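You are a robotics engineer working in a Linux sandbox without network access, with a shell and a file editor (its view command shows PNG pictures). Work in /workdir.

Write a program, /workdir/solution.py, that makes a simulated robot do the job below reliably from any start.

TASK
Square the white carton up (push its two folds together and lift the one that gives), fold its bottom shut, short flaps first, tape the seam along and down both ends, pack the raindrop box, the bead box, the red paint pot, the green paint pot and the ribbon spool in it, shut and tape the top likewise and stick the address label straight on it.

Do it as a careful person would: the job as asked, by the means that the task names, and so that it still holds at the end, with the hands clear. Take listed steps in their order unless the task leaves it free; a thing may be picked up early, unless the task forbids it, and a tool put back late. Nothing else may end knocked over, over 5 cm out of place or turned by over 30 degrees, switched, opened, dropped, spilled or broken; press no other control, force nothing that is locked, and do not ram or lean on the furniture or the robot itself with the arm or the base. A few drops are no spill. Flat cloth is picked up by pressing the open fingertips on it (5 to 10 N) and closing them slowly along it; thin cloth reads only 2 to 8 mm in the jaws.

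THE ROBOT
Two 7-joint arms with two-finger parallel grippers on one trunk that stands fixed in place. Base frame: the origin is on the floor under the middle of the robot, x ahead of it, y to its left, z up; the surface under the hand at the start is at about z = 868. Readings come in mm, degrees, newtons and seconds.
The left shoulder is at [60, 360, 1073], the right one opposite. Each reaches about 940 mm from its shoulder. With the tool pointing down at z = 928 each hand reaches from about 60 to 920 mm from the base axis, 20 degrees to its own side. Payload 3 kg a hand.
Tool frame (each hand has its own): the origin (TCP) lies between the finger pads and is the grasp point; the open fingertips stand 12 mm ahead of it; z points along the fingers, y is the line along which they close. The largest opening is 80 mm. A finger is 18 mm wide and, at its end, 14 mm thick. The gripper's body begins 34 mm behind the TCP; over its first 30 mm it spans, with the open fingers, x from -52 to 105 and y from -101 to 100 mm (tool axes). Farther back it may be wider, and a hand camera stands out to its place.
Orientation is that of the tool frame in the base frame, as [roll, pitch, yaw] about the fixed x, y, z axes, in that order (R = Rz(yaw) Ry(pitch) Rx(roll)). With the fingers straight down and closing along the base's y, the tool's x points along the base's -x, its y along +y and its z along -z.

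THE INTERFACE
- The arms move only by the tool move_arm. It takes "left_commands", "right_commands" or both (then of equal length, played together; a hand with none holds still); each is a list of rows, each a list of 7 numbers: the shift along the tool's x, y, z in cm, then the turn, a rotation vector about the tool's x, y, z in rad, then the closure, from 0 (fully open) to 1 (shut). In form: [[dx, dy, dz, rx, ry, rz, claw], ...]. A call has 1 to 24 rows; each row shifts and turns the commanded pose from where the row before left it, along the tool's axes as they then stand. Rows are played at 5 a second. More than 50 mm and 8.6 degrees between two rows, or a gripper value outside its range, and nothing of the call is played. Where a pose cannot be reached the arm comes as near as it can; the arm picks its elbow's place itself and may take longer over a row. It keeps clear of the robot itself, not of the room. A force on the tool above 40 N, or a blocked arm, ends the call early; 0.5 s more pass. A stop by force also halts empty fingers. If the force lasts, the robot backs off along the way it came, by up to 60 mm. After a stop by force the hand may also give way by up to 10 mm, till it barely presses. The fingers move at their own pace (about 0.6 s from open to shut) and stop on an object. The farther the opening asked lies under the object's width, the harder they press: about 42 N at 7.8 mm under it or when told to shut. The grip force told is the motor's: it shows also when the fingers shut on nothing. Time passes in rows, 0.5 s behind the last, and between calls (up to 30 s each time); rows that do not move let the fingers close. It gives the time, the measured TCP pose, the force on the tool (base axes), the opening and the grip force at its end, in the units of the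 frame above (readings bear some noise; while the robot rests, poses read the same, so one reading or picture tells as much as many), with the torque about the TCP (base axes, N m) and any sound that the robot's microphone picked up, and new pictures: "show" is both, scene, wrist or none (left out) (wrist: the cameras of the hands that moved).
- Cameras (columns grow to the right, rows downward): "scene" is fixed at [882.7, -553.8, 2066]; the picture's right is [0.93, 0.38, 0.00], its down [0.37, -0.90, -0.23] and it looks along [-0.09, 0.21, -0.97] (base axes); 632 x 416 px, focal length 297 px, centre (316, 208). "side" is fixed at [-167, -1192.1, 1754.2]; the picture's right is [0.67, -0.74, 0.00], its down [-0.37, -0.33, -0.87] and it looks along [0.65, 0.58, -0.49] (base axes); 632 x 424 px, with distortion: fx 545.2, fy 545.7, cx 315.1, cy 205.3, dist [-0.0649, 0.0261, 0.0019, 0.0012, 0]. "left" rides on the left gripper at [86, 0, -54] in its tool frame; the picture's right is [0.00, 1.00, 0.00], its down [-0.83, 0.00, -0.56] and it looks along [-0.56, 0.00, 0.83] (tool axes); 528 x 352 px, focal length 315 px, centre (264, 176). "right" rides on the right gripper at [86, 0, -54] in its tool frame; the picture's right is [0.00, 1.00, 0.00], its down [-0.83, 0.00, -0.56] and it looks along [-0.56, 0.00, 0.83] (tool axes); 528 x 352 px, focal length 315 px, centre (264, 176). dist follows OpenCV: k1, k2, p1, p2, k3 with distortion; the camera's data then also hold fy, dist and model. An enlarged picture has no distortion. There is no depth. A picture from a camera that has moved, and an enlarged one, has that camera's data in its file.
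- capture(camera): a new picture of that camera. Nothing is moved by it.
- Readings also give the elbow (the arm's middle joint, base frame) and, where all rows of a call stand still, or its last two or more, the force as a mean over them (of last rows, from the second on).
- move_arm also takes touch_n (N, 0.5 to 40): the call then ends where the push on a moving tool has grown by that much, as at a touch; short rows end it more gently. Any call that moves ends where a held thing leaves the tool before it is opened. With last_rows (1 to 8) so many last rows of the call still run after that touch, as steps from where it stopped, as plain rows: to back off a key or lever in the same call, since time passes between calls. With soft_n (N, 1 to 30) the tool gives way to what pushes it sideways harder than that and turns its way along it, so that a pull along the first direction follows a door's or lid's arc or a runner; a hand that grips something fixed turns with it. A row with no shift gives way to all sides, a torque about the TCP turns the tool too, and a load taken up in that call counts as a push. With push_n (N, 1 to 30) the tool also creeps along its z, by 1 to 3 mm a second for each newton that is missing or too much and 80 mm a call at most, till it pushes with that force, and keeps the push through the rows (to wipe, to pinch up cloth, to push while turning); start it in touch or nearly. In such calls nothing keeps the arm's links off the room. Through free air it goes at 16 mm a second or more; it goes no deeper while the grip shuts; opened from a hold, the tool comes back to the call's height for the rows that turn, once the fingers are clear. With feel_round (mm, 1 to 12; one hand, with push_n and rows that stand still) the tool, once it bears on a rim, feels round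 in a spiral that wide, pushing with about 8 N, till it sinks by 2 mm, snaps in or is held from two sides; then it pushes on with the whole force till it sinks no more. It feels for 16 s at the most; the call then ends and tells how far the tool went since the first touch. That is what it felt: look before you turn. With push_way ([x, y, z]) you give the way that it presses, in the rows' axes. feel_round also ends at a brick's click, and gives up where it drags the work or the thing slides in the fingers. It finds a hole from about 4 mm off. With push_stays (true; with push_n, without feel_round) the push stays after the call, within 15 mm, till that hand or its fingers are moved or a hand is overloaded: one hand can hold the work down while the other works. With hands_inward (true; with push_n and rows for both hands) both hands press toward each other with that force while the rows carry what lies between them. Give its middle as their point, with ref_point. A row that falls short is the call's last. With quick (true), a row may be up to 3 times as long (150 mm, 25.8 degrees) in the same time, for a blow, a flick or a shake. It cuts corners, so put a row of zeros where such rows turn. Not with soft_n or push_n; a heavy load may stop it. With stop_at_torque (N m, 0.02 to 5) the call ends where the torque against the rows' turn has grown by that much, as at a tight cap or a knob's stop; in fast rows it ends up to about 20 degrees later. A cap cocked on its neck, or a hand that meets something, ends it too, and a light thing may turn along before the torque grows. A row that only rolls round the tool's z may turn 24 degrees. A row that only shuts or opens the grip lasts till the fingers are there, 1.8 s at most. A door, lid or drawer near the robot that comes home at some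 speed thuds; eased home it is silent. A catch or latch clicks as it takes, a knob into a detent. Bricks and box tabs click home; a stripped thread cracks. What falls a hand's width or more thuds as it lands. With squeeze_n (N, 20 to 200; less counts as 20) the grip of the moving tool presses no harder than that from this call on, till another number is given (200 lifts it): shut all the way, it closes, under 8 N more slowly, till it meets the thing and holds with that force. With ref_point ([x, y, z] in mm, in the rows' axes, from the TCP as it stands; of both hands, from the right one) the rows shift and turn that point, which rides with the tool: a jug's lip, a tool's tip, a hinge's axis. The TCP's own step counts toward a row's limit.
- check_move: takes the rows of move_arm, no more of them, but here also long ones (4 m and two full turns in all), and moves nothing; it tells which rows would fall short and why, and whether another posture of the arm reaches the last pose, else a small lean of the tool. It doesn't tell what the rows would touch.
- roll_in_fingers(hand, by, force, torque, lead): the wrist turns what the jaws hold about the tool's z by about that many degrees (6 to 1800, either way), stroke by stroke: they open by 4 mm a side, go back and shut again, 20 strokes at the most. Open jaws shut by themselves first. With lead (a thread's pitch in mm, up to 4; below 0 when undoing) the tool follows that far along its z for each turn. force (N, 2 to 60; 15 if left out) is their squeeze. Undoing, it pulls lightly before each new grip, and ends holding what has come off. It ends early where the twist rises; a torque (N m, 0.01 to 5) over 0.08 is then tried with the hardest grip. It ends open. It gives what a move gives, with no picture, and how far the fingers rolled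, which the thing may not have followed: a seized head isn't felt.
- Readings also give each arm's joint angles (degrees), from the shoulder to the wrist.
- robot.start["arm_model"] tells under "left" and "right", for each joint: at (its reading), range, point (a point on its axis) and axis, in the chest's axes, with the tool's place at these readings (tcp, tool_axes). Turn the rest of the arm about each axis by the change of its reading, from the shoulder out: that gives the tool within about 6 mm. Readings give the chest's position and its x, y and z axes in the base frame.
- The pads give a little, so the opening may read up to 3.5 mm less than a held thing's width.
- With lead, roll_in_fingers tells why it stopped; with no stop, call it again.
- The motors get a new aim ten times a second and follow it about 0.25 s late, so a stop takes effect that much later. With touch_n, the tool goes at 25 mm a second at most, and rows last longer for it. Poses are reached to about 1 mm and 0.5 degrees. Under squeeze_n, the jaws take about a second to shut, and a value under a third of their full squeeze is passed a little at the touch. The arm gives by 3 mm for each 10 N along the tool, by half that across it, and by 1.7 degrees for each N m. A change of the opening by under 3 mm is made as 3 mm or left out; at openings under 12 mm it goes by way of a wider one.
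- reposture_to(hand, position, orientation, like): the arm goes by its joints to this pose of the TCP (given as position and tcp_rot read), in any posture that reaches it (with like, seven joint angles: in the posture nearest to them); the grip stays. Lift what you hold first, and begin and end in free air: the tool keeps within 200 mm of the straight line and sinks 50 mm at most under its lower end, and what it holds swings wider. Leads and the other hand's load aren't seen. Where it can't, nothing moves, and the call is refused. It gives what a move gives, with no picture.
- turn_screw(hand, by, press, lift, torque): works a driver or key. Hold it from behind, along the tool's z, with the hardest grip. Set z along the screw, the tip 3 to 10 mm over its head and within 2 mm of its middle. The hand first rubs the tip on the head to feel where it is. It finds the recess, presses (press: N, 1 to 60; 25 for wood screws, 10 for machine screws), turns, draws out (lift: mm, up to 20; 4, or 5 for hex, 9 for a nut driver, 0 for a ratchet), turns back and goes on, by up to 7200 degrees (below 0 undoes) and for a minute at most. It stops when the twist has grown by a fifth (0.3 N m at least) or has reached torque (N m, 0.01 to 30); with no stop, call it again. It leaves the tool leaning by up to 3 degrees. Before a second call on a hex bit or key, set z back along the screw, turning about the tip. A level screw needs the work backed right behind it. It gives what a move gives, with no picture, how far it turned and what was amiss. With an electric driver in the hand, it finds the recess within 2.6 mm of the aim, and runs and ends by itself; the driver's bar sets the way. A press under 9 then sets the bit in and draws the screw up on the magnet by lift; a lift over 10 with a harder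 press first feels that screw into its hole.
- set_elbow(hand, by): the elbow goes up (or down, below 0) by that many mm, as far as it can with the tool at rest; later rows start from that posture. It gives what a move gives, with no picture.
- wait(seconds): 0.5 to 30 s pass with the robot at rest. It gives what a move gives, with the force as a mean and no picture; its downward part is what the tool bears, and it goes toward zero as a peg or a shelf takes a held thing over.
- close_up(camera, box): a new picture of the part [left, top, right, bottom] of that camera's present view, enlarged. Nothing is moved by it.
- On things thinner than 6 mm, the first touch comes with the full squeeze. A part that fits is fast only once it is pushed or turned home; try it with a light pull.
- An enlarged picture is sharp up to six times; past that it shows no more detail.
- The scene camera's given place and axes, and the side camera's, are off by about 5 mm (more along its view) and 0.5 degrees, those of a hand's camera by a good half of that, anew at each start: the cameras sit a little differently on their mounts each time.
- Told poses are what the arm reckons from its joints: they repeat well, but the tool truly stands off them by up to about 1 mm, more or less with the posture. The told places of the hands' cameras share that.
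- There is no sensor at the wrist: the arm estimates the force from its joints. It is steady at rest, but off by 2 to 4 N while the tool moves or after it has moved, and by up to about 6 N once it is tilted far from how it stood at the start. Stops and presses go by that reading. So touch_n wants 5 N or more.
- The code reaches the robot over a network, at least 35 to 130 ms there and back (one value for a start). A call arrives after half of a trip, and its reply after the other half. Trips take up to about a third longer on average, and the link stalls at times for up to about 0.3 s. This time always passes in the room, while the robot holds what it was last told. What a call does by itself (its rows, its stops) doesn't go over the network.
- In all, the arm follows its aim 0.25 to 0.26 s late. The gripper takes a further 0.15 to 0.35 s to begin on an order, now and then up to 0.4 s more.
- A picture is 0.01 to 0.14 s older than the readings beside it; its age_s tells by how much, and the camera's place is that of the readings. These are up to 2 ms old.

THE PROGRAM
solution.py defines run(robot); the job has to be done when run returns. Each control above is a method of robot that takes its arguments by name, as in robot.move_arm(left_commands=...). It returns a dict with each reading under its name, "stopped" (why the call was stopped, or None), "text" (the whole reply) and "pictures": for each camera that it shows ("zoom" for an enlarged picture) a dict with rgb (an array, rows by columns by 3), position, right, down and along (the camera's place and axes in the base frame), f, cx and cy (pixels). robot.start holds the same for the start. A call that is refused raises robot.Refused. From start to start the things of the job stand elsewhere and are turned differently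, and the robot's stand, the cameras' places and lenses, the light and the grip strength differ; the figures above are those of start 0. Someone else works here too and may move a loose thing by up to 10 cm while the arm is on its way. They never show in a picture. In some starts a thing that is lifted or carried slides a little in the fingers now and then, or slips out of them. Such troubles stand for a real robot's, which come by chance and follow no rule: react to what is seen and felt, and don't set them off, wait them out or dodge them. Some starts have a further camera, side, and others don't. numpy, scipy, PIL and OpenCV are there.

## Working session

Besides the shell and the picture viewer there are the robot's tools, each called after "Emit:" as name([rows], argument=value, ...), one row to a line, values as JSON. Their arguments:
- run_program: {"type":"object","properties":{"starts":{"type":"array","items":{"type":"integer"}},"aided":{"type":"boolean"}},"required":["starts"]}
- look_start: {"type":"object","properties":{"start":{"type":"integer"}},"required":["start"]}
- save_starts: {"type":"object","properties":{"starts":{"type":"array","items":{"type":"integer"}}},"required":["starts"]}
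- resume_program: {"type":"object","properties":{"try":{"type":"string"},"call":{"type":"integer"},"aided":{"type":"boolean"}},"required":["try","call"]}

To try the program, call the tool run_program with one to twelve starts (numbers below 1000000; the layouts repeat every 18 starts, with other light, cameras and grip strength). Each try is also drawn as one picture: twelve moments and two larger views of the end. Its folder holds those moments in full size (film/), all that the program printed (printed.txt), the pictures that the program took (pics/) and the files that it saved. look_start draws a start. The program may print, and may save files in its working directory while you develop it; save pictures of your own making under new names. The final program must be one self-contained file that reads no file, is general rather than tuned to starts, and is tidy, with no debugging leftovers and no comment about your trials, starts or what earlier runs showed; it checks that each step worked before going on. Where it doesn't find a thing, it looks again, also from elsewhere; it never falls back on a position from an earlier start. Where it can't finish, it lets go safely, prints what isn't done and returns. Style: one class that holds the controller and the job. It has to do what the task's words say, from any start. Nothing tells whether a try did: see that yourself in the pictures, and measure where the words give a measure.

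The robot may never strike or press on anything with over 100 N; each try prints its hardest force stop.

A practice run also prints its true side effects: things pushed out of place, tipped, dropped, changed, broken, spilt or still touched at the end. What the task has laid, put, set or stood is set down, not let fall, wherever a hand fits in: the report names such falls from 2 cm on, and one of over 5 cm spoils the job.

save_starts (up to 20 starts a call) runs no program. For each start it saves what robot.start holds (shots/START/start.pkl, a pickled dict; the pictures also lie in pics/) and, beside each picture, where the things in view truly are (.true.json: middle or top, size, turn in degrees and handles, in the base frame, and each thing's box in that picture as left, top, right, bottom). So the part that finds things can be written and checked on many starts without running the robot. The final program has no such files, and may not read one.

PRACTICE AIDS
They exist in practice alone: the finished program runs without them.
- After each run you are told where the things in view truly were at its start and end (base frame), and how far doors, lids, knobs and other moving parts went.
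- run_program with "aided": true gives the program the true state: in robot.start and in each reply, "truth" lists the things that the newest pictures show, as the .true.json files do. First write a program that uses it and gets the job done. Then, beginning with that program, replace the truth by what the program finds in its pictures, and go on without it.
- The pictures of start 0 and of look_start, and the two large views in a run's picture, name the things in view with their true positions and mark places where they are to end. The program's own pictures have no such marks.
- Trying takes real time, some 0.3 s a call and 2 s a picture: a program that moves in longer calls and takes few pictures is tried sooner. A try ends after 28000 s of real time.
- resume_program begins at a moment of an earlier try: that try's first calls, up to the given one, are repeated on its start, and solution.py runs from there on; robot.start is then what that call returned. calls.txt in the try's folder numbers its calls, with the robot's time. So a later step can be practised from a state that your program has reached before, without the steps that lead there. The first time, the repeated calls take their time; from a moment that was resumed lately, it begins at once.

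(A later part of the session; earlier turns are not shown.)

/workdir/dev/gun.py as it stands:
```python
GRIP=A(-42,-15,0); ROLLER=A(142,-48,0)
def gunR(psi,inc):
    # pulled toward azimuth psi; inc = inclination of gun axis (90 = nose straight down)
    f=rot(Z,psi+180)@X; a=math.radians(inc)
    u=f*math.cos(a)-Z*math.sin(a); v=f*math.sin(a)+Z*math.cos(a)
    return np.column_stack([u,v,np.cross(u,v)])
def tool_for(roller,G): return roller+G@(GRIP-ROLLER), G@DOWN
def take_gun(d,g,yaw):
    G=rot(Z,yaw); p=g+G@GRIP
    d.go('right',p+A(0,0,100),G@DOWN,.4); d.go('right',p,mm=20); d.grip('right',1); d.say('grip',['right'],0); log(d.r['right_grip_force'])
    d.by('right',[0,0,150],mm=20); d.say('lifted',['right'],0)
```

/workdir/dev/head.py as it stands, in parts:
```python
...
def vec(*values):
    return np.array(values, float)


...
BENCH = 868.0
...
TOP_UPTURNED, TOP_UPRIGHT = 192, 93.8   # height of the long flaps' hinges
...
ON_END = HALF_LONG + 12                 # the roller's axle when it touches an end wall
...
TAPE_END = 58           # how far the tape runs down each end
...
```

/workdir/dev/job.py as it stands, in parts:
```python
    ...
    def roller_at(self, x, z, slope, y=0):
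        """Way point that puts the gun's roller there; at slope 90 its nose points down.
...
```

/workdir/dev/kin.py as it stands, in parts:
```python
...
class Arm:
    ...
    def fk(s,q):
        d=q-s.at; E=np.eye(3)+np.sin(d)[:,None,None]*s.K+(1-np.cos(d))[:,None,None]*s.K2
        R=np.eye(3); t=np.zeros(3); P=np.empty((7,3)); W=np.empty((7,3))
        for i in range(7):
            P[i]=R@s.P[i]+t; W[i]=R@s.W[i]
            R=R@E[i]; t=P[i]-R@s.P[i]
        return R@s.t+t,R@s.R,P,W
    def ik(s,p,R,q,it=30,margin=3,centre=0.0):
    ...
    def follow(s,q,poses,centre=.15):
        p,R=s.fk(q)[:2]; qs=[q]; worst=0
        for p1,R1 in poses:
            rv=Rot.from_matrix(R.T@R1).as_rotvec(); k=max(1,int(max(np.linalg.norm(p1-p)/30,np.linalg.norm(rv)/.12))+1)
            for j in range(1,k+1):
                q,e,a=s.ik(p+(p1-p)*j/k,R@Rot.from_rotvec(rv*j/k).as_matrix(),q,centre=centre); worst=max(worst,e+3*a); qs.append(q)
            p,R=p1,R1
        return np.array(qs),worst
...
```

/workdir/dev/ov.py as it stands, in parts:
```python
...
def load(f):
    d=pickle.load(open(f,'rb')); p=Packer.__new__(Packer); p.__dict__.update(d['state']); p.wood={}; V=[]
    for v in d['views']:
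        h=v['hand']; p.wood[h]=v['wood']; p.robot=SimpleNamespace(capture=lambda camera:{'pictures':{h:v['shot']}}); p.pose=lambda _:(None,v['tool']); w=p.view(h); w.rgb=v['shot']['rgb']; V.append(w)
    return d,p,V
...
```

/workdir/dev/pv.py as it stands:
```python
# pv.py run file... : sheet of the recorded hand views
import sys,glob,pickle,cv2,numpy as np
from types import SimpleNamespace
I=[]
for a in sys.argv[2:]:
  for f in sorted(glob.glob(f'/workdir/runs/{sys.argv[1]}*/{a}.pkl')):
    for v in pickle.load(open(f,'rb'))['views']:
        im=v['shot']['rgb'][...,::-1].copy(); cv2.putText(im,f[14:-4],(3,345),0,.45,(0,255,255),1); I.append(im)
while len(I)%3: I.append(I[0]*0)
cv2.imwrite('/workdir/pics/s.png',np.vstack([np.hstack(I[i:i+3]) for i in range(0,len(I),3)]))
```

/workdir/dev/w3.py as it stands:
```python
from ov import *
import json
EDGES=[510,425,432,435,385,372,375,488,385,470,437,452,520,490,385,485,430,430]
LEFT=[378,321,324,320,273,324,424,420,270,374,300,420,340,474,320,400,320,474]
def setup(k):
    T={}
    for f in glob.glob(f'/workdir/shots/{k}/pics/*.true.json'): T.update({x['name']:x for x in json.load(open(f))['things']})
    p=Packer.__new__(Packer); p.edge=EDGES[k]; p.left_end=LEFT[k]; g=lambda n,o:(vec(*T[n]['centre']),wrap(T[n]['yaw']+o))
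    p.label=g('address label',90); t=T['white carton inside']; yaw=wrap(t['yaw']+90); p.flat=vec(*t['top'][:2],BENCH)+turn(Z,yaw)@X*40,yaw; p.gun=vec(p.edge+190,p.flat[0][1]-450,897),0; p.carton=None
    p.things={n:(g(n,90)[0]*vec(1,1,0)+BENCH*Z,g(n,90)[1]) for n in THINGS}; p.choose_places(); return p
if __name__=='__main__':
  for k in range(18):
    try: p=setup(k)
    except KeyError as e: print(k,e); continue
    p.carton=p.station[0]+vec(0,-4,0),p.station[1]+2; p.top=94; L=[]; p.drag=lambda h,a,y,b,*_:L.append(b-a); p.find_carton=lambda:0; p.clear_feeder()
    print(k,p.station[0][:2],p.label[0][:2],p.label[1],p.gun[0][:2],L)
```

Emit:
run_program(starts=[4], aided=true)

```text
start 4: the program ran to its end; ended at 46 s after 22 calls; force stops 0; side effects: none; picture: runs/079_start4/film.png
truly, at the start (base frame, mm): white carton middle [543.0, -219.0, 870.0], turned -70.0 degrees; raindrop box middle [488.0, 1.0, 884.0], turned 112.0 degrees; white carton inside top [506.0, -233.0, 971.0], turned -70.0 degrees; bead box middle [730.0, 78.0, 885.0], turned -44.0 degrees; red paint pot middle [597.0, -11.0, 890.0], turned 131.0 degrees; green paint pot middle [773.0, -175.0, 890.0], turned -84.0 degrees; ribbon spool middle [619.0, 100.0, 881.0], turned -98.0 degrees; address label middle [754.0, -50.0, 943.0], turned -90.0 degrees; white carton left bottom flap middle [452.0, -238.0, 877.0], turned to 0.0 degrees (shut 90.0, open 0.0); white carton front bottom flap middle [453.0, -253.0, 870.0], turned to 0.0 degrees (shut 90.0, open 0.0); white carton left wall middle [538.0, -205.0, 877.0], turned to 2.0 degrees (shut 90.0, open 0.0); white carton back bottom flap middle [523.0, -440.0, 881.0], turned to 0.0 degrees (shut 90.0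, open 0.0); white carton right bottom flap middle [532.0, -453.0, 873.0], turned to -0.0 degrees (shut 90.0, open 0.0); white carton back wall middle [613.0, -407.0, 881.0], turned to 178.0 degrees (shut 90.0, open 0.0); white carton left top flap middle [625.0, -173.0, 877.0], turned to 0.0 degrees (shut 90.0, open 0.0); white carton front top flap middle [634.0, -186.0, 870.0], turned to 0.0 degrees (shut 90.0, open 0.0)
truly, at the end (base frame, mm): white carton middle [543.0, -219.0, 870.0], turned -70.0 degrees; raindrop box middle [488.0, 1.0, 884.0], turned 112.0 degrees; white carton inside top [506.0, -233.0, 971.0], turned -70.0 degrees; bead box middle [730.0, 78.0, 885.0], turned -44.0 degrees; red paint pot middle [597.0, -11.0, 890.0], turned 131.0 degrees; green paint pot middle [773.0, -175.0, 890.0], turned -84.0 degrees; ribbon spool middle [619.0, 100.0, 881.0], turned -98.0 degrees; address label middle [754.0, -50.0, 943.0], turned -90.0 degrees; white carton left wall middle [538.0, -205.0, 877.0], turned to 2.0 degrees (shut 90.0, open 0.0); white carton left bottom flap middle [452.0, -238.0, 877.0], turned to 0.0 degrees (shut 90.0, open 0.0); white carton left top flap middle [625.0, -173.0, 877.0], turned to 0.0 degrees (shut 90.0, open 0.0); white carton front bottom flap middle [453.0, -253.0, 870.0], turned to 0.0 degrees (shut 90.0, open 0.0); white carton front top flap middle [634.0, -186.0, 870.0], turned to 0.0 degrees (shut 90.0, open 0.0); white carton back wall middle [613.0, -407.0, 881.0], turned to 178.0 degrees (shut 90.0, open 0.0); white carton back bottom flap middle [523.0, -440.0, 881.0], turned to 0.0 degrees (shut 90.0, open 0.0); white carton back top flap middle [703.0, -373.0, 881.0], turned to 0.0 degrees (shut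 90.0, open 0.0)
truly, parts that move: white carton left bottom flap turns from 90 (shut) to 0 (open) degrees: 0 at the start, 0 to 0 on the way, 0 at the end; white carton front bottom flap turns from 90 (shut) to 0 (open) degrees: 0 at the start, 0 to 0 on the way, 0 at the end; white carton left wall turns from 90 (shut) to 0 (open) degrees: 2 at the start, 2 to 2 on the way, 2 at the end; white carton back bottom flap turns from 90 (shut) to 0 (open) degrees: 0 at the start, 0 to 0 on the way, 0 at the end; white carton right bottom flap turns from 90 (shut) to 0 (open) degrees: -0 at the start, -0 to -0 on the way, -0 at the end; white carton back wall turns from 90 (shut) to 0 (open) degrees: 178 at the start, 178 to 178 on the way, 178 at the end; white carton left top flap turns from 90 (shut) to 0 (open) degrees: 0 at the start, 0 to 0 on the way, 0 at the end; white carton front top flap turns from 90 (shut) to 0 (open) degrees: 0 at the start, 0 to 0 on the way, 0 at the end
far [-30  49  36  85  72  97  57] [ 328 -459 1231] [ 713.8 -190.4 1085.9]
85 [-39  32  39 102  77 100  52] [ 264 -457 1309] [ 646.6 -203.8 1157.7]
100 [-32  29  30 102  80 104  52] [ 266 -439 1314] [ 647.1 -203.5 1157.5]
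time_s: 10.3 / left_position: [380.8, 479.6, 1230.4] / left_tcp_rot: [180.0, 0.0, 179.9] / left_ft_force: [-0.2, 0.4, 0.3] / left_ft_torque: [0.02, -0.09, 0.23] / left_gripper_width: 80.0 / left_grip_force: 0.0 / l
near [-44 -12  17 158  47 124 -42] [  83 -349 1399] [ 265.1 -283.7 1069.1]
far [-30  49  36  85  72  97  57] [ 328 -459 1231] [ 714.4 -190.1 1086. ]
20 [-45  20  40 116  79 106  47] [ 217 -443 1347] [ 582.7 -217.9 1156.7]
100 [-30  18  23 115  83 111  47] [ 222 -417 1351] [ 583.  -217.  1157.4]
time_s: 20.8 / left_position: [380.8, 480.0, 1230.4] / left_tcp_rot: [180.0, 0.0, 179.9] / left_ft_force: [0.2, 0.2, -1.3] / left_ft_torque: [-0.18, -0.08, 0.08] / left_gripper_width: 80.0 / left_grip_force: 0.0 / 
near [-38 -12  10 158  47 124 -42] [  79 -356 1399] [ 264.2 -284.  1068.2]
far [-30  49  36  85  72  97  57] [ 328 -459 1231] [ 713.6 -189.6 1085.5]
85 [-39  31  39 102  77 100  52] [ 262 -457 1310] [ 646.7 -204.6 1158.1]
12 [-28  28  25 102  82 106  52] [ 266 -429 1317] [ 647.4 -204.6 1158.1]
time_s: 30.8 / left_position: [380.8, 480.0, 1230.4] / left_tcp_rot: [180.0, 0.0, 179.9] / left_ft_force: [0.0, 0.0, -1.3] / left_ft_torque: [-0.25, -0.07, 0.13] / left_gripper_width: 80.0 / left_grip_force: 0.1 / 
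near [-39 -12  12 158  47 124 -42] [  80 -354 1399] [ 264.7 -284.2 1069.1]
far [-30  49  36  85  72  97  57] [ 328 -459 1232] [ 713.9 -190.2 1085.7]
-20 [-48  14  40 123  80 110  45] [ 192 -428 1364] [ 544.8 -226.  1157.4]
-10 [-62  18  55 123  76 105  46] [ 188 -455 1358] [ 544.7 -226.5 1157.6]
time_s: 41.5 / left_position: [380.9, 479.8, 1230.4] / left_tcp_rot: [180.0, 0.0, 179.9] / left_ft_force: [0.2, 0.6, -0.9] / left_ft_torque: [-0.25, 0.09, 0.26] / left_gripper_width: 80.0 / left_grip_force: 0.0 / l
near [-70 -16  43 157  47 129 -47] [ 103 -314 1393] [ 264.3 -285.7 1068.3]
```

```bash
cd /workdir/dev; cat > g6.py <<'EOF'
import kin,pickle
from w3 import *
arm=kin.Arm(pickle.load(open('/workdir/shots/8/start.pkl','rb')),'right')
p=setup(1)
for st in ((546,-225,12),(530,-265,12),(546,-135,16),(642,-115,7)):
  for top in (TOP_UPTURNED,TOP_UPRIGHT):
    p.carton=vec(*st[:2],BENCH),st[2]; p.top=top
    q=np.radians([-30,48,36,85,72,96,56]); w=p.roller_at(ON_END+10,-TAPE_END,90); q=arm.ik(w[0],w[1],q)[0]; o=''
    for x in (-20,-55,-108):
        w=p.roller_at(x,12,86); q0=arm.follow(q,[w[:2]],centre=0)[0][-1]; d=np.degrees(q0); like=d+vec(1,0,-1,0,0,0,0)*(-8-d[0])
        q1=arm.ik(w[0],w[1],np.radians(like))[0]; dev=arm.fk((q0+q1)/2)[0]-w[0]
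        n=arm.follow(q1,[p.roller_at(-108,12,86)[:2],p.roller_at(-ON_END-9,-4,27)[:2]],centre=0)[0][-1]
        o+=f' | {x} q{d[:3].astype(int)}->{np.degrees(q1[:3]).astype(int)} dev{dev.round().astype(int)} near{np.degrees(n[:3]).astype(int)}'
    print(st,int(top),o)
EOF
python3 g6.py | tr -s ' '
```

```text
(546, -225, 12) 192 | -20 q[-52 4 43]->[-8 3 -2] dev[ 1 0 -3] near[-15 -26 -13] | -55 q[-55 -2 41]->[-7 -2 -5] dev[-1 0 2] near[-13 -26 -15] | -108 q[-56 -12 37]->[ -7 -10 -8] dev[-4 1 8] near[-11 -27 -17]
(546, -225, 12) 93 | -20 q[-49 14 40]->[-10 11 0] dev[ 1 1 -8] near[-17 -11 -9] | -55 q[-51 8 40]->[-9 6 -3] dev[ 1 0 -5] near[-15 -11 -11] | -108 q[-54 0 38]->[-7 0 -7] dev[0 0 0] near[-12 -11 -14]
(530, -265, 12) 192 | -20 q[-56 2 40]->[-8 2 -7] dev[ 1 0 -2] near[-14 -25 -21] | -55 q[-58 -3 39]->[ -7 -2 -10] dev[-1 0 3] near[-13 -26 -23] | -108 q[-60 -12 35]->[ -7 -10 -14] dev[-4 1 8] near[-11 -26 -24]
(530, -265, 12) 93 | -20 q[-52 13 38]->[-10 10 -6] dev[ 1 0 -8] near[-18 -10 -16] | -55 q[-54 7 37]->[-9 6 -9] dev[ 1 0 -5] near[-15 -10 -18] | -108 q[-57 0 35]->[ -7 0 -13] dev[0 0 0] near[-13 -11 -21]
(546, -135, 16) 192 | -20 q[-46 6 47]->[-9 4 9] dev[ 1 1 -4] near[-14 -27 0] | -55 q[-48 -1 47]->[-7 -1 6] dev[0 0 1] near[-12 -27 -2] | -108 q[-50 -13 43]->[-7 -9 3] dev[-3 0 8] near[-11 -28 -3]
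(546, -135, 16) 93 | -20 q[-42 17 45]->[-11 12 11] dev[ 1 1 -8] near[-17 -12 4] | -55 q[-45 10 46]->[-9 7 8] dev[ 1 1 -6] near[-14 -12 2] | -108 q[-48 0 45]->[-8 0 4] dev[0 0 0] near[-11 -12 0]
(642, -115, 7) 192 | -20 q[-38 19 47]->[-12 14 17] dev[ 2 2 -8] near[-17 -20 13] | -55 q[-42 12 48]->[-10 8 13] dev[ 2 1 -7] near[-13 -20 10] | -108 q[-46 0 48]->[-8 0 9] dev[0 0 0] near[-10 -19 7]
(642, -115, 7) 93 | -20 q[-35 28 44]->[-14 22 18] dev[ 0 2 -9] near[-18 -6 17] | -55 q[-39 22 46]->[-12 16 15] dev[ 1 2 -9] near[-15 -5 14] | -108 q[-44 12 48]->[-9 8 11] dev[ 1 1 -7] near[-11 -5 10]
```

```bash
cd /workdir/dev; ./G 078_start41 aside pack | tail -22 | cut -c1-170; ./G 078_start41 shut2 tape2 | head -24 | cut -c1-190; grep -h "^edge" ../runs/078_start41/log.txt | tr -s ' ' | cut -c1-150
```

```text
SKEW 1.7 [0. 0. 0. 0.] C[407 -191 915] y85 t90 lw88 bb90 lb90 fb90 rb90
699 attempt.grip_flaps L[412 -136 1097] F[1 -1 2] w44 
701 attempt.grip_flaps L[412 -137 1034] F[1 -1 2] w44 
704 attempt.grip_flaps R[604 -258 1093] F[0 0 -1] w43 
706 attempt.grip_flaps R[603 -258 1029] F[0 -2 0] w43 | C[408 -191 916] y85 t90 lw88 bb90 lb90 fb90 rb90
712 <genexpr>.feel R[603 -258 1028] F[0 -2 2] w43 | C[407 -191 915] y85 t90 lw88 bb90 lb90 fb90 rb90
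714 attempt.grip_flaps L[412 -137 1027] F[0 2 7] w3 R[604 -258 1028] F[5 -2 2] w3 
719 attempt.carry_by_flaps L[405 -146 1041] F[1 -2 0] w3 R[606 -255 1037] F[0 2 -1] w3 | C[402 -199 929] y88 t91 lw88 bb90 lb90 fb90 rb90
720 attempt.carry_by_flaps L[404 -146 1029] F[1 -2 4] w3 R[606 -255 1028] F[-1 0 9] w3 | C[401 -200 917] y89 t90 lw88 bb90 lb90 fb90 rb90
723 place_carton L[404 -146 1028] F[1 0 2] w44 R[606 -254 1028] F[0 -2 0] w43 | C[402 -200 916] y89 t90 lw88 bb90 lb90 fb90 rb90
724 place_carton R[606 -256 1100] F[1 -1 -3] w43 | C[402 -200 915] y89 t90 lw88 bb90 lb90 fb90 rb90
725 park.rise R[606 -256 1158] F[0 -2 -3] w43 
729 place_carton.park R[380 -480 1229] F[0 0 0] w43 
731 park.reposture R[380 -480 1230] F[1 -1 -2] w43 q[-13 -38 -4 131 -2 87 -17] e[-72 -335 1370] 
732 place_carton L[404 -146 1102] F[2 2 1] w44 
734 park.rise L[405 -145 1162] F[1 0 1] w44 
738 place_carton.park L[387 481 1229] F[0 1 0] w44 
741 park.reposture L[380 480 1230] F[1 -1 2] w44 q[-13 -39 -4 131 -3 87 -17] e[-73 335 1370] 
744 search.look L[352 -18 1274] F[1 1 2] w80 R[352 -382 1271] F[1 -1 -1] w80 
748 search.park L[380 479 1229] F[1 1 1] w80 R[380 -480 1230] F[-1 0 -1] w80 
SEE carton 2 [-1.2 2.7 -0.2] (array([502.5, -199. ]), 88.8)
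SKEW 1.4 [0. 0. 0. 0.] C[402 -200 915] y89 t90 lw88 bb90 lb90 fb90 rb90
== shut2 t=979.2
980 park.rise L[534 -189 1163] F[0 0 1] w58 | C[402 -200 915] y89 t90 lw88 bb90 lb90 fb90 rb90
985 search.park L[376 479 1229] F[1 0 2] w58 
989 search.look L[352 -17 1271] F[1 1 1] w80 R[350 -381 1271] F[0 -3 0] w80 
992 search.park L[379 481 1229] F[0 0 0] w80 R[380 -480 1230] F[0 0 -1] w80 
SEE carton 2 [-1.6 2.6 -0.2] (array([502.1, -199.2]), 88.8)
SKEW 1.6 [0. 0. 0. 0.] C[402 -200 915] y89 t90 lw88 bb90 lb90 fb90 rb90
997 attempt.grip_flaps L[404 -144 1093] F[0 1 1] w44 
998 attempt.grip_flaps L[404 -144 1029] F[0 1 2] w44 
1001 attempt.grip_flaps R[601 -253 1093] F[1 -2 0] w44 
1004 attempt.grip_flaps R[602 -255 1075] F[1 -2 -1] w44 STOP stopped in row 3 (right hand): the arm was blocked (forearm on the other arm); t 
NOTE setback stopped in row 3 (right hand): the arm was blocked (forearm on the other arm); the commanded pose is now the measured one
1006 place_carton.withdraw L[404 -143 1030] F[2 1 1] w44 SHORT (row 4: the arm would meet the other arm; short by 13.0 mm and 0.0 degrees) 
1008 place_carton.withdraw R[602 -254 1134] F[1 0 -1] w44 
1009 park.rise L[404 -142 1064] F[2 0 -1] w44 SHORT (row 2: the arm would meet the other arm; short by 11.0 mm and 0.0 degrees) 
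1010 park.rise R[602 -254 1160] F[0 0 -2] w44 
1014 withdraw.park L[380 479 1230] F[2 -1 0] w44 R[379 -480 1228] F[0 0 -1] w44 
1017 search.look L[350 -18 1271] F[1 1 2] w80 R[350 -380 1272] F[0 -3 0] w80 
1020 search.park L[380 479 1230] F[0 -1 1] w80 R[380 -481 1230] F[1 0 0] w80 
SEE carton 2 [-0.8 2.5 -0.4] (array([502.9, -199.3]), 88.6)
SKEW 1.8 [0. 0. 0. 0.] C[402 -200 915] y89 t90 lw88 bb90 lb90 fb90 rb90
1025 attempt.grip_flaps L[403 -147 1093] F[1 0 2] w44 
1026 attempt.grip_flaps L[403 -146 1030] F[0 0 2] w44 
1031 attempt.grip_flaps R[603 -254 1094] F[1 0 -2] w44 
edge 370.0 324.0 station (array([ 546., -200., 868.]), 13.0) square [ 470. -155.7 868. ] pack [ 505. -200. 868.] mount {'left': array([-3.1, 1.1, -2.1Exception ignored on flushing sys.stdout:
BrokenPipeError: [Errno 32] Broken pipe
```

```bash
cd /workdir/dev; ./G 078_start36 pack shut2 | grep -n "" | sed -n '/NOTE moved ribbon/,$p' | cut -d'|' -f1 | cut -c1-150 | grep -v "search.look\|park" | head -50; echo; ./G 078_start40 pack shut2 | sed -n '/left the tool/,/PACKED green/p' | cut -d'|' -f1 | cut -c1-170 | grep -v "search.look\|park"
```

```text
122:NOTE moved ribbon spool [56. 45. 0.] to [837. 322. 881.] tilt 0 hands [109 986]
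123:981 put_in.take L[780 284 966] F[0 0 1] w64 
124:SEE ribbon spool 1 [3.4 5. -0. ] (array([844.4, 330. ]), 0.0)
125:983 travel.rise L[779 284 1113] F[0 -1 -1] w64 
126:984 take.travel L[804 330 1113] F[1 0 0] w64 
127:985 put_in.take L[803 330 1113] F[0 -1 0] w64 
128:SEE ribbon spool 1 [-0.2 1.7 -0. ] (array([840.8, 326.7]), 0.0)
129:988 drag.travel L[808 327 1113] F[0 1 0] w8 
130:990 drag.descend L[840 324 973] F[0 0 1] w8 
131:992 drag.descend L[840 325 913] F[0 0 1] w8 
132:1003 drag.feel L[840 324 906] F[-1 0 10] w8 
133:1004 drag_clear.drag L[841 296 906] F[1 5 10] w8 
134:1006 drag.rise L[831 295 1005] F[0 0 -1] w8 
135:1008 travel.rise L[800 298 1113] F[1 -3 -1] w8 
136:1009 take.travel L[800 298 1113] F[0 -1 -1] w64 
137:1011 put_in.take L[840 295 966] F[1 -2 -1] w64 
138:SEE ribbon spool 1 [-0.9 3.9 -0. ] (array([841.1, 299.9]), 0.0)
139:1012 put_in.take L[839 297 948] F[0 -2 1] w64 
140:1015 take.descend L[840 298 886] F[1 1 1] w64 
141:1017 take.jaws L[840 298 887] F[0 0 1] w43 
142:1018 take.rise L[840 298 901] F[2 -1 -2] w43 
143:1021 travel.rise L[800 302 1113] F[1 0 -1] w43 
144:1024 put_in.travel L[680 -48 1116] F[0 0 0] w43 
145:1031 attempt.put_in L[680 -49 942] F[1 -1 1] w43 
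146:1032 set_down.descend L[680 -49 942] F[1 -1 1] w43 
147:1037 set_down.feel L[680 -48 927] F[2 1 1] w43 
148:1038 set_down.jaws L[680 -48 926] F[2 1 1] w58 
149:1041 pack.rise L[680 -47 1114] F[0 0 -1] w58 
150:1042 lies_inside.lies_inside L[680 -47 1114] F[0 -1 -1] w58 
151:1048 lies_inside.travel L[638 -47 1115] F[0 -1 0] w80 
152:1048 lies_inside.lies_inside L[638 -48 1115] F[0 -1 -1] w80 
153:1054 lies_inside.travel L[638 -47 1115] F[-1 -2 0] w80 
154:1055 lies_inside.lies_inside L[637 -47 1115] F[0 -1 -1] w80 
155:NOTE not inside ribbon spool [-19.3 3.3 242. ] 8.0 1
161:SEE carton 2 [0. 1.3 0.5] (array([639.7, -46.7]), 90.5)
162:SKEW 0.6 [0. 0. 0. 0.] C[538 -48 915] y90 t90 lb90 bb90 fb90 rb90 lw90
163:1071 take.travel L[802 302 1112] F[1 0 -1] w64 
164:1073 put_in.take L[841 299 965] F[0 -1 -2] w64 
165:SEE ribbon spool 1 [12. 72. -0.] (array([863., 369.]), 0.0)
166:1075 travel.rise L[802 301 1113] F[1 -1 -2] w64 
167:1076 take.travel L[807 367 1113] F[0 -2 -1] w64 
168:1077 put_in.take L[807 367 1113] F[0 -1 -1] w64 
169:SEE ribbon spool 1 None None
171:SEE ribbon spool 1 [303.5 -72.8 -0. ] (array([1044.5, 275.2]), 0.0)
172:NOTE moved ribbon spool [24. -77. -298.] to [765. 271. 881.] tilt 0 hands [234 912]
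173:1083 take.travel L[798 294 1112] F[2 0 0] w64 heard=thud 
174:1084 put_in.take L[828 292 1094] F[0 0 1] w64 SHORT (row 2: the arm is stretched; short by 37.0 mm and 0.0 degrees) 
175:SEE ribbon spool 1 None None
176:1086 find_thing.rise L[804 294 1112] F[1 0 -2] w64 
178:SEE ribbon spool 1 None None

980 put_in.travel L[490 104 1110] F[2 3 -2] w31 heard=thud STOP stopped in row 6 (left hand): the held thing left the tool; the commanded pose i 
981 lies_inside.lies_inside L[490 104 1110] F[1 3 -1] w31 
987 lies_inside.travel L[531 -138 1112] F[1 5 -1] w80 
988 lies_inside.travel L[535 -167 1112] F[0 3 0] w80 
989 lies_inside.lies_inside L[536 -167 1112] F[0 2 1] w80 
994 lies_inside.travel L[536 -167 1113] F[1 4 1] w80 
995 lies_inside.lies_inside L[536 -167 1113] F[0 3 1] w80 
NOTE not inside green paint pot [250.3 56. 22. ] 12.0 0
SEE carton 2 [0.1 0.5 0.1] (array([535.8, -167.5]), 90.1)
SKEW 0.4 [0. 0. 0. 0.] C[434 -168 915] y90 t90 bb90 rb90 lb90 fb90 lw90
1012 take.travel L[491 106 1114] F[1 3 -2] w56 
1014 put_in.take L[491 104 987] F[1 2 -1] w56 
SEE green paint pot 1 [-1.8 1. -0. ] (array([477.2, 84. ]), 0.0)
1017 travel.rise L[491 105 1115] F[1 1 -1] w56 
1018 take.travel L[478 85 1114] F[1 4 -2] w56 
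1019 put_in.take L[479 84 986] F[1 2 -2] w56 
SEE green paint pot 1 [-2.2 0.4 -0. ] (array([476.8, 83.4]), 0.0)
1020 put_in.take L[478 83 967] F[1 4 0] w56 
1023 take.descend L[479 83 906] F[0 4 0] w56 
1025 take.jaws L[479 83 906] F[0 4 0] w39 
1026 take.rise L[479 83 921] F[2 2 -1] w39 
1028 travel.rise L[478 84 1114] F[0 3 -2] w39 
1033 put_in.travel L[530 -191 1115] F[1 2 -3] w39 
1041 attempt.put_in L[531 -192 945] F[1 3 2] w39 STOP stopped in row 5 (left hand): the force on the tool changed by as much as was as 
1043 travel.rise L[531 -191 1111] F[0 3 -3] w39 
1047 put_in.travel L[478 84 1111] F[0 3 -2] w39 
1049 set_down.descend L[477 84 978] F[0 2 -1] w39 
1052 set_down.descend L[478 84 918] F[0 3 -2] w39 
1056 set_down.feel L[478 84 906] F[-2 4 6] w39 
1058 set_down.jaws L[478 84 906] F[-1 3 -1] w51 
1061 pack.rise L[477 84 1112] F[1 4 -2] w51 
1062 lies_inside.lies_inside L[477 84 1111] F[0 4 -2] w51 
1067 lies_inside.travel L[535 -167 1111] F[-1 3 0] w80 
1068 lies_inside.lies_inside L[535 -166 1111] F[0 3 1] w80 
1074 lies_inside.travel L[536 -167 1112] F[-1 3 -2] w80 
1075 lies_inside.lies_inside L[536 -167 1112] F[-1 2 0] w80 
NOTE not inside green paint pot [251.6 58.5 22. ] 12.0 0
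SEE carton 2 [-0.1 0.2 -0.1] (array([535.6, -167.8]), 89.9)
SKEW 0.5 [0. 0. 0. 0.] C[434 -168 915] y90 t90 bb90 rb90 lb90 fb90 lw90
1091 take.travel L[477 85 1110] F[1 2 0] w56 
1094 put_in.take L[477 84 983] F[1 2 -1] w56 
SEE green paint pot 1 [-2. -0.3 -0. ] (array([475. , 83.7]), 0.0)
1095 put_in.take L[474 84 962] F[-1 1 -2] w56 
1098 take.descend L[475 84 902] F[1 2 -1] w56 
1100 take.jaws L[475 84 903] F[1 3 -1] w39 
1101 take.rise L[475 84 917] F[1 1 -2] w39 
1103 travel.rise L[475 85 1110] F[-1 5 0] w39 
1107 put_in.travel L[528 -191 1110] F[0 3 -2] w38 
1115 attempt.put_in L[527 -190 923] F[1 2 0] w38 
1116 set_down.descend L[527 -190 923] F[1 2 0] w38 
1121 set_down.feel L[527 -191 910] F[1 -1 1] w38 
1122 set_down.jaws L[527 -191 908] F[0 -1 -1] w50 
1125 pack.rise L[527 -190 1109] F[-1 2 -3] w50 
1126 lies_inside.lies_inside L[528 -190 1109] F[0 3 -2] w50 
PACKED green paint pot [-24.2 9.6 30. ] -122.0 0
```

```bash
cd /workdir/dev; for r in ../runs/07[2378]_*; do echo -n "$(basename $r) "; awk '/take.jaws/{l=$0} /PACKED|not inside/{match(l,/ w[0-9]+/); w=substr(l,RSTART,RLENGTH); match(l,/ [0-9]+\] F/); printf "%s:%s@%s ", ($1=="NOTE"?"!"$4:$2), w, substr(l,RSTART+1,3)}' $r/log.txt; echo; done | tr -s ' '; python3 pv.py 078_start36 'v0[89]*_ribbon*' >/dev/null; ls ../runs/078_start36 | grep -i "ribbon\|packed" | tr '\n' ' '
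```

```text
072_start19 raindrop: w48@900 bead: w58@899 red: w38@903 green: w39@903 ribbon: w43@884 
072_start20 raindrop: w48@901 bead: w58@901 red: w38@904 green: w39@904 ribbon: w42@885 
072_start21 raindrop: w48@901 bead: w58@900 red: w39@904 green: w39@904 ribbon: w43@885 
072_start22 raindrop: w48@902 bead: w59@901 red: w39@906 green: w38@905 ribbon: w43@886 
072_start23 raindrop: w49@900 bead: w58@900 red: w38@903 !green: w39@902 !green: w39@902 !green: w39@902 !green: w39@902 
072_start24 raindrop: w48@899 bead: w58@900 red: w39@904 green: w39@904 ribbon: w42@884 
073_start23 raindrop: w48@899 bead: w58@899 !red: w38@904 red: w38@904 green: w38@904 ribbon: w44@884 
073_start25 raindrop: w48@900 bead: w58@900 red: w39@904 green: w39@904 ribbon: w43@884 
073_start27 raindrop: w48@901 bead: w59@901 red: w39@904 green: w38@904 ribbon: w43@886 
073_start28 raindrop: w48@901 bead: w59@901 red: w39@905 green: w38@904 ribbon: w42@885 
073_start29 raindrop: w48@902 bead: w58@902 red: w40@906 green: w39@906 ribbon: w43@886 
073_start30 raindrop: w48@901 bead: w58@900 red: w39@904 green: w39@904 ribbon: w43@885 
077_start19 raindrop: w48@899 bead: w58@900 red: w38@903 green: w39@904 ribbon: w42@884 
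077_start20 raindrop: w48@900 bead: w58@900 red: w38@905 green: w39@904 ribbon: w42@885 
077_start27 
077_start28 raindrop: w48@900 bead: w58@899 red: w39@904 green: w38@904 ribbon: w43@884 
077_start31 raindrop: w49@900 bead: w58@900 red: w39@904 green: w39@904 ribbon: w43@885 
077_start32 raindrop: w48@902 bead: w58@901 red: w37@906 green: w39@905 ribbon: w44@886 
077_start34 raindrop: w49@900 bead: w59@899 red: w38@904 green: w39@902 ribbon: w42@883 
077_start36 
078_start26 
078_start27 raindrop: w48@900 bead: w59@900 red: w39@904 green: w38@904 ribbon: w43@884 
078_start34 raindrop: w48@902 bead: w59@902 red: w39@906 green: w39@905 ribbon: w42@886 
078_start36 raindrop: w49@903 bead: w58@902 red: w38@906 green: w39@906 !ribbon: w43@887 ribbon: w42@886 
078_start39 raindrop: w48@902 bead: w58@901 red: w38@906 green: w38@905 ribbon: w43@886 
078_start40 raindrop: w49@899 bead: w59@900 red: w39@903 !green: w39@903 !green: w39@906 green: w39@903 ribbon: w43@883 
078_start41 raindrop: w49@902 bead: w59@901 red: w38@905 green: w38@906 ribbon: w43@885 
078_start42 raindrop: w49@900 bead: w59@900 red: w39@904 green: w39@904 ribbon: w42@885 
v008_ribbonspool.pkl v015_ribbonspool.pkl v016_ribbonspool.pkl v017_ribbonspool.pkl v034_ribbonspool.pkl v039_ribbonspool.pkl v041_packed.pkl v045_packed.pkl v048_packed.pkl v050_packed.pkl v051_ribbonspool.pkl v052_ribbonspool.pkl v053_ribbonspool.pkl v054_packed.pkl v056_ribbonspool.pkl v057_ribbonspool.pkl v058_ribbonspool.pkl v059_ribbonspool.pkl v060_ribbonspool.pkl v061_ribbonspool.pkl v062_ribbonspool.pkl v063_ribbonspool.pkl v064_ribbonspool.pkl v065_ribbonspool.pkl v066_packed.pkl Traceback (most recent call last):
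  File "/workdir/dev/pv.py", line 10, in <module>
    cv2.imwrite('/workdir/pics/s.png',np.vstack([np.hstack(I[i:i+3]) for i in range(0,len(I),3)]))
                                      ~~~~~~~~~^^^^^^^^^^^^^^^^^^^^^^^^^^^^^^^^^^^^^^^^^^^^^^^^^^
    return _nx.concatenate(arrs, 0, dtype=dtype, casting=casting)
           ~~~~~~~~~~~~~~~^^^^^^^^^^^^^^^^^^^^^^^^^^^^^^^^^^^^^^^
ValueError: need at least one array to concatenate
```

```bash
cd /workdir/dev; python3 pv.py 078_start36 v053_ribbonspool v054_packed v056_ribbonspool
```

```text
(no output)
```

View /workdir/pics/s.png

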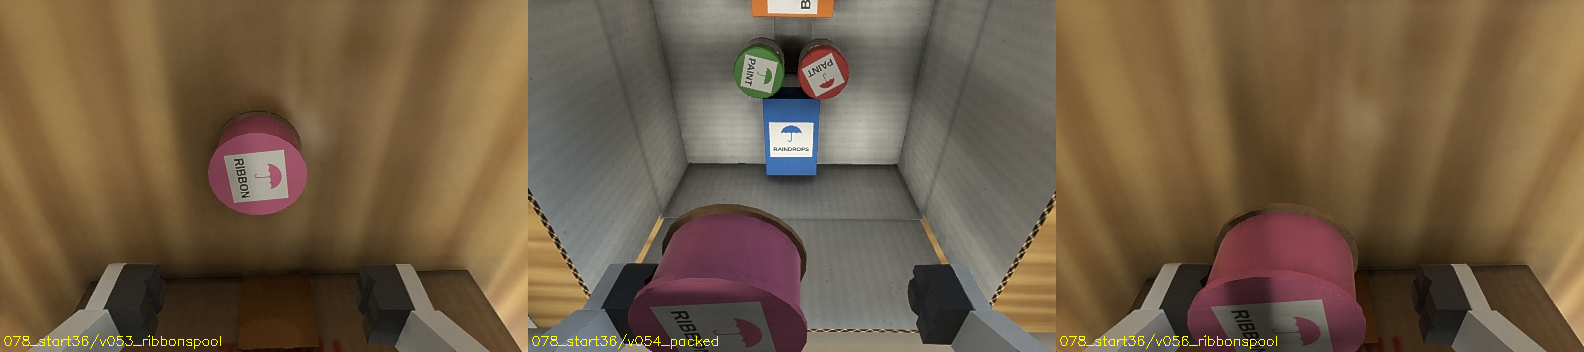

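```bash
cd /workdir/dev; grep -n "red paint\|thud" ../runs/077_start32/log.txt | tr -s ' ' | cut -c1-150 | tail -12; ls ../runs/077_start32 | grep -i "redp\|packed" | tr '\n' ' '; grep -h "^PACKED" ../runs/07[78]_*/log.txt | awk '{print $2}' | sort | uniq -c >/dev/null; for n in raindrop bead red green ribbon; do echo -n "$n: "; grep -h "^PACKED $n" ../runs/07[78]_*/log.txt | sed 's/.*\[ *//; s/\].*//' | awk '{printf "(%.0f,%.0f) ",$1,$2}'; echo; done
```

```text
54:SEE red paint pot 1 [-3.5 -0.3 0. ] (array([532.5, -44.3]), 0.0)
61:NOTE moved red paint pot [-51. -31. -92.] to [525. 13. 888.] tilt 88 hands [597 105]
62:90 set_down.descend R[573 43 977] F[-2 0 0] w29 heard=thud STOP stopped in row 1 (right hand): the held thing left the tool; the commanded pose | C
67:SEE red paint pot 1 [-7. 7.4 -0. ] (array([518. , 20.4]), 0.0)
70:SEE red paint pot 1 [-8.2 8.3 -0. ] (array([516.8, 21.3]), 0.0)
80:SEE red paint pot 1 [-8. 7.9 -0. ] (array([517. , 21.9]), 0.0)
90:SEE red paint pot 1 [-10.4 9.1 -0. ] (array([532.6, 19.1]), 0.0)
93:SEE red paint pot 1 [-14.5 0.7 -0. ] (array([528.5, 10.7]), 0.0)
111:SEE red paint pot 1 [-12.9 5.9 0. ] (array([583.1, 52.9]), 0.0)
445:SEE red paint pot 1 [-12.1 6.1 0. ] (array([583.9, 53.1]), 0.0)
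542:SEE red paint pot 1 [-14.6 -7.5 0. ] (array([581.4, 39.5]), 0.0)
561:PACKED red paint pot [40.3 20.6 27. ] 17.0 88
v006_redpaintpot.pkl v015_redpaintpot.pkl v016_redpaintpot.pkl v017_redpaintpot.pkl v018_redpaintpot.pkl v019_redpaintpot.pkl v020_redpaintpot.pkl v021_redpaintpot.pkl v022_redpaintpot.pkl v037_redpaintpot.pkl v044_packed.pkl v046_packed.pkl v047_redpaintpot.pkl v048_packed.pkl v050_packed.pkl v052_packed.pkl raindrop: (-1,-54) (-0,-53) (0,-55) (-1,-56) (-1,-55) (-0,-53) (-0,-58) (-0,-56) (-2,-53) (-1,-56) (0,-52) (-3,-59) (0,-58) 
bead: (-1,77) (-0,75) (-0,73) (-2,73) (-1,73) (0,76) (-2,71) (-2,72) (-1,73) (0,74) (0,72) (-2,74) (0,72) 
red: (26,15) (26,13) (26,11) (23,8) (40,21) (26,15) (25,9) (24,10) (24,11) (24,11) (24,8) (25,15) (26,10) 
green: (-27,14) (-26,14) (-26,12) (-25,9) (-28,10) (-27,14) (-27,10) (-25,9) (-27,12) (-26,12) (-24,10) (-32,15) (-25,10) 
ribbon: (-1,-38) (0,-39) (1,-40) (-1,-39) (-0,-39) (-0,-39) (-0,-38) (0,-39) (1,-38) (-1,-39) (1,-37) (-3,-42) (0,-40) 
```

```bash
cd /workdir/dev; python3 pv.py 077_start32 v015_red* v016_red* v018_red* v020_red* v037_red* v047_red*; cat v8.py
```

```text
from ov import *
I=[]
for f in sys.argv[1:]:
    d,p,V=load(glob.glob('/workdir/runs/'+f+'*')[0]); n=d['kind']; r=p.see_thing(n,V,*d['args']); w,l,h,rd=THINGS[n]
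    S=[drum(r[0],w/2,BENCH+h-10,BENCH+h)] if rd else [block(r[0],r[1],(-l/2,l/2,-w/2,w/2),BENCH,BENCH+h)]
    I.append(np.hstack([overlay(V[:1],S),overlay(V[:1],S,COLOURS[n])])); print(r,d['true'])
cv2.imwrite('/workdir/pics/s.png',np.vstack(I))
```

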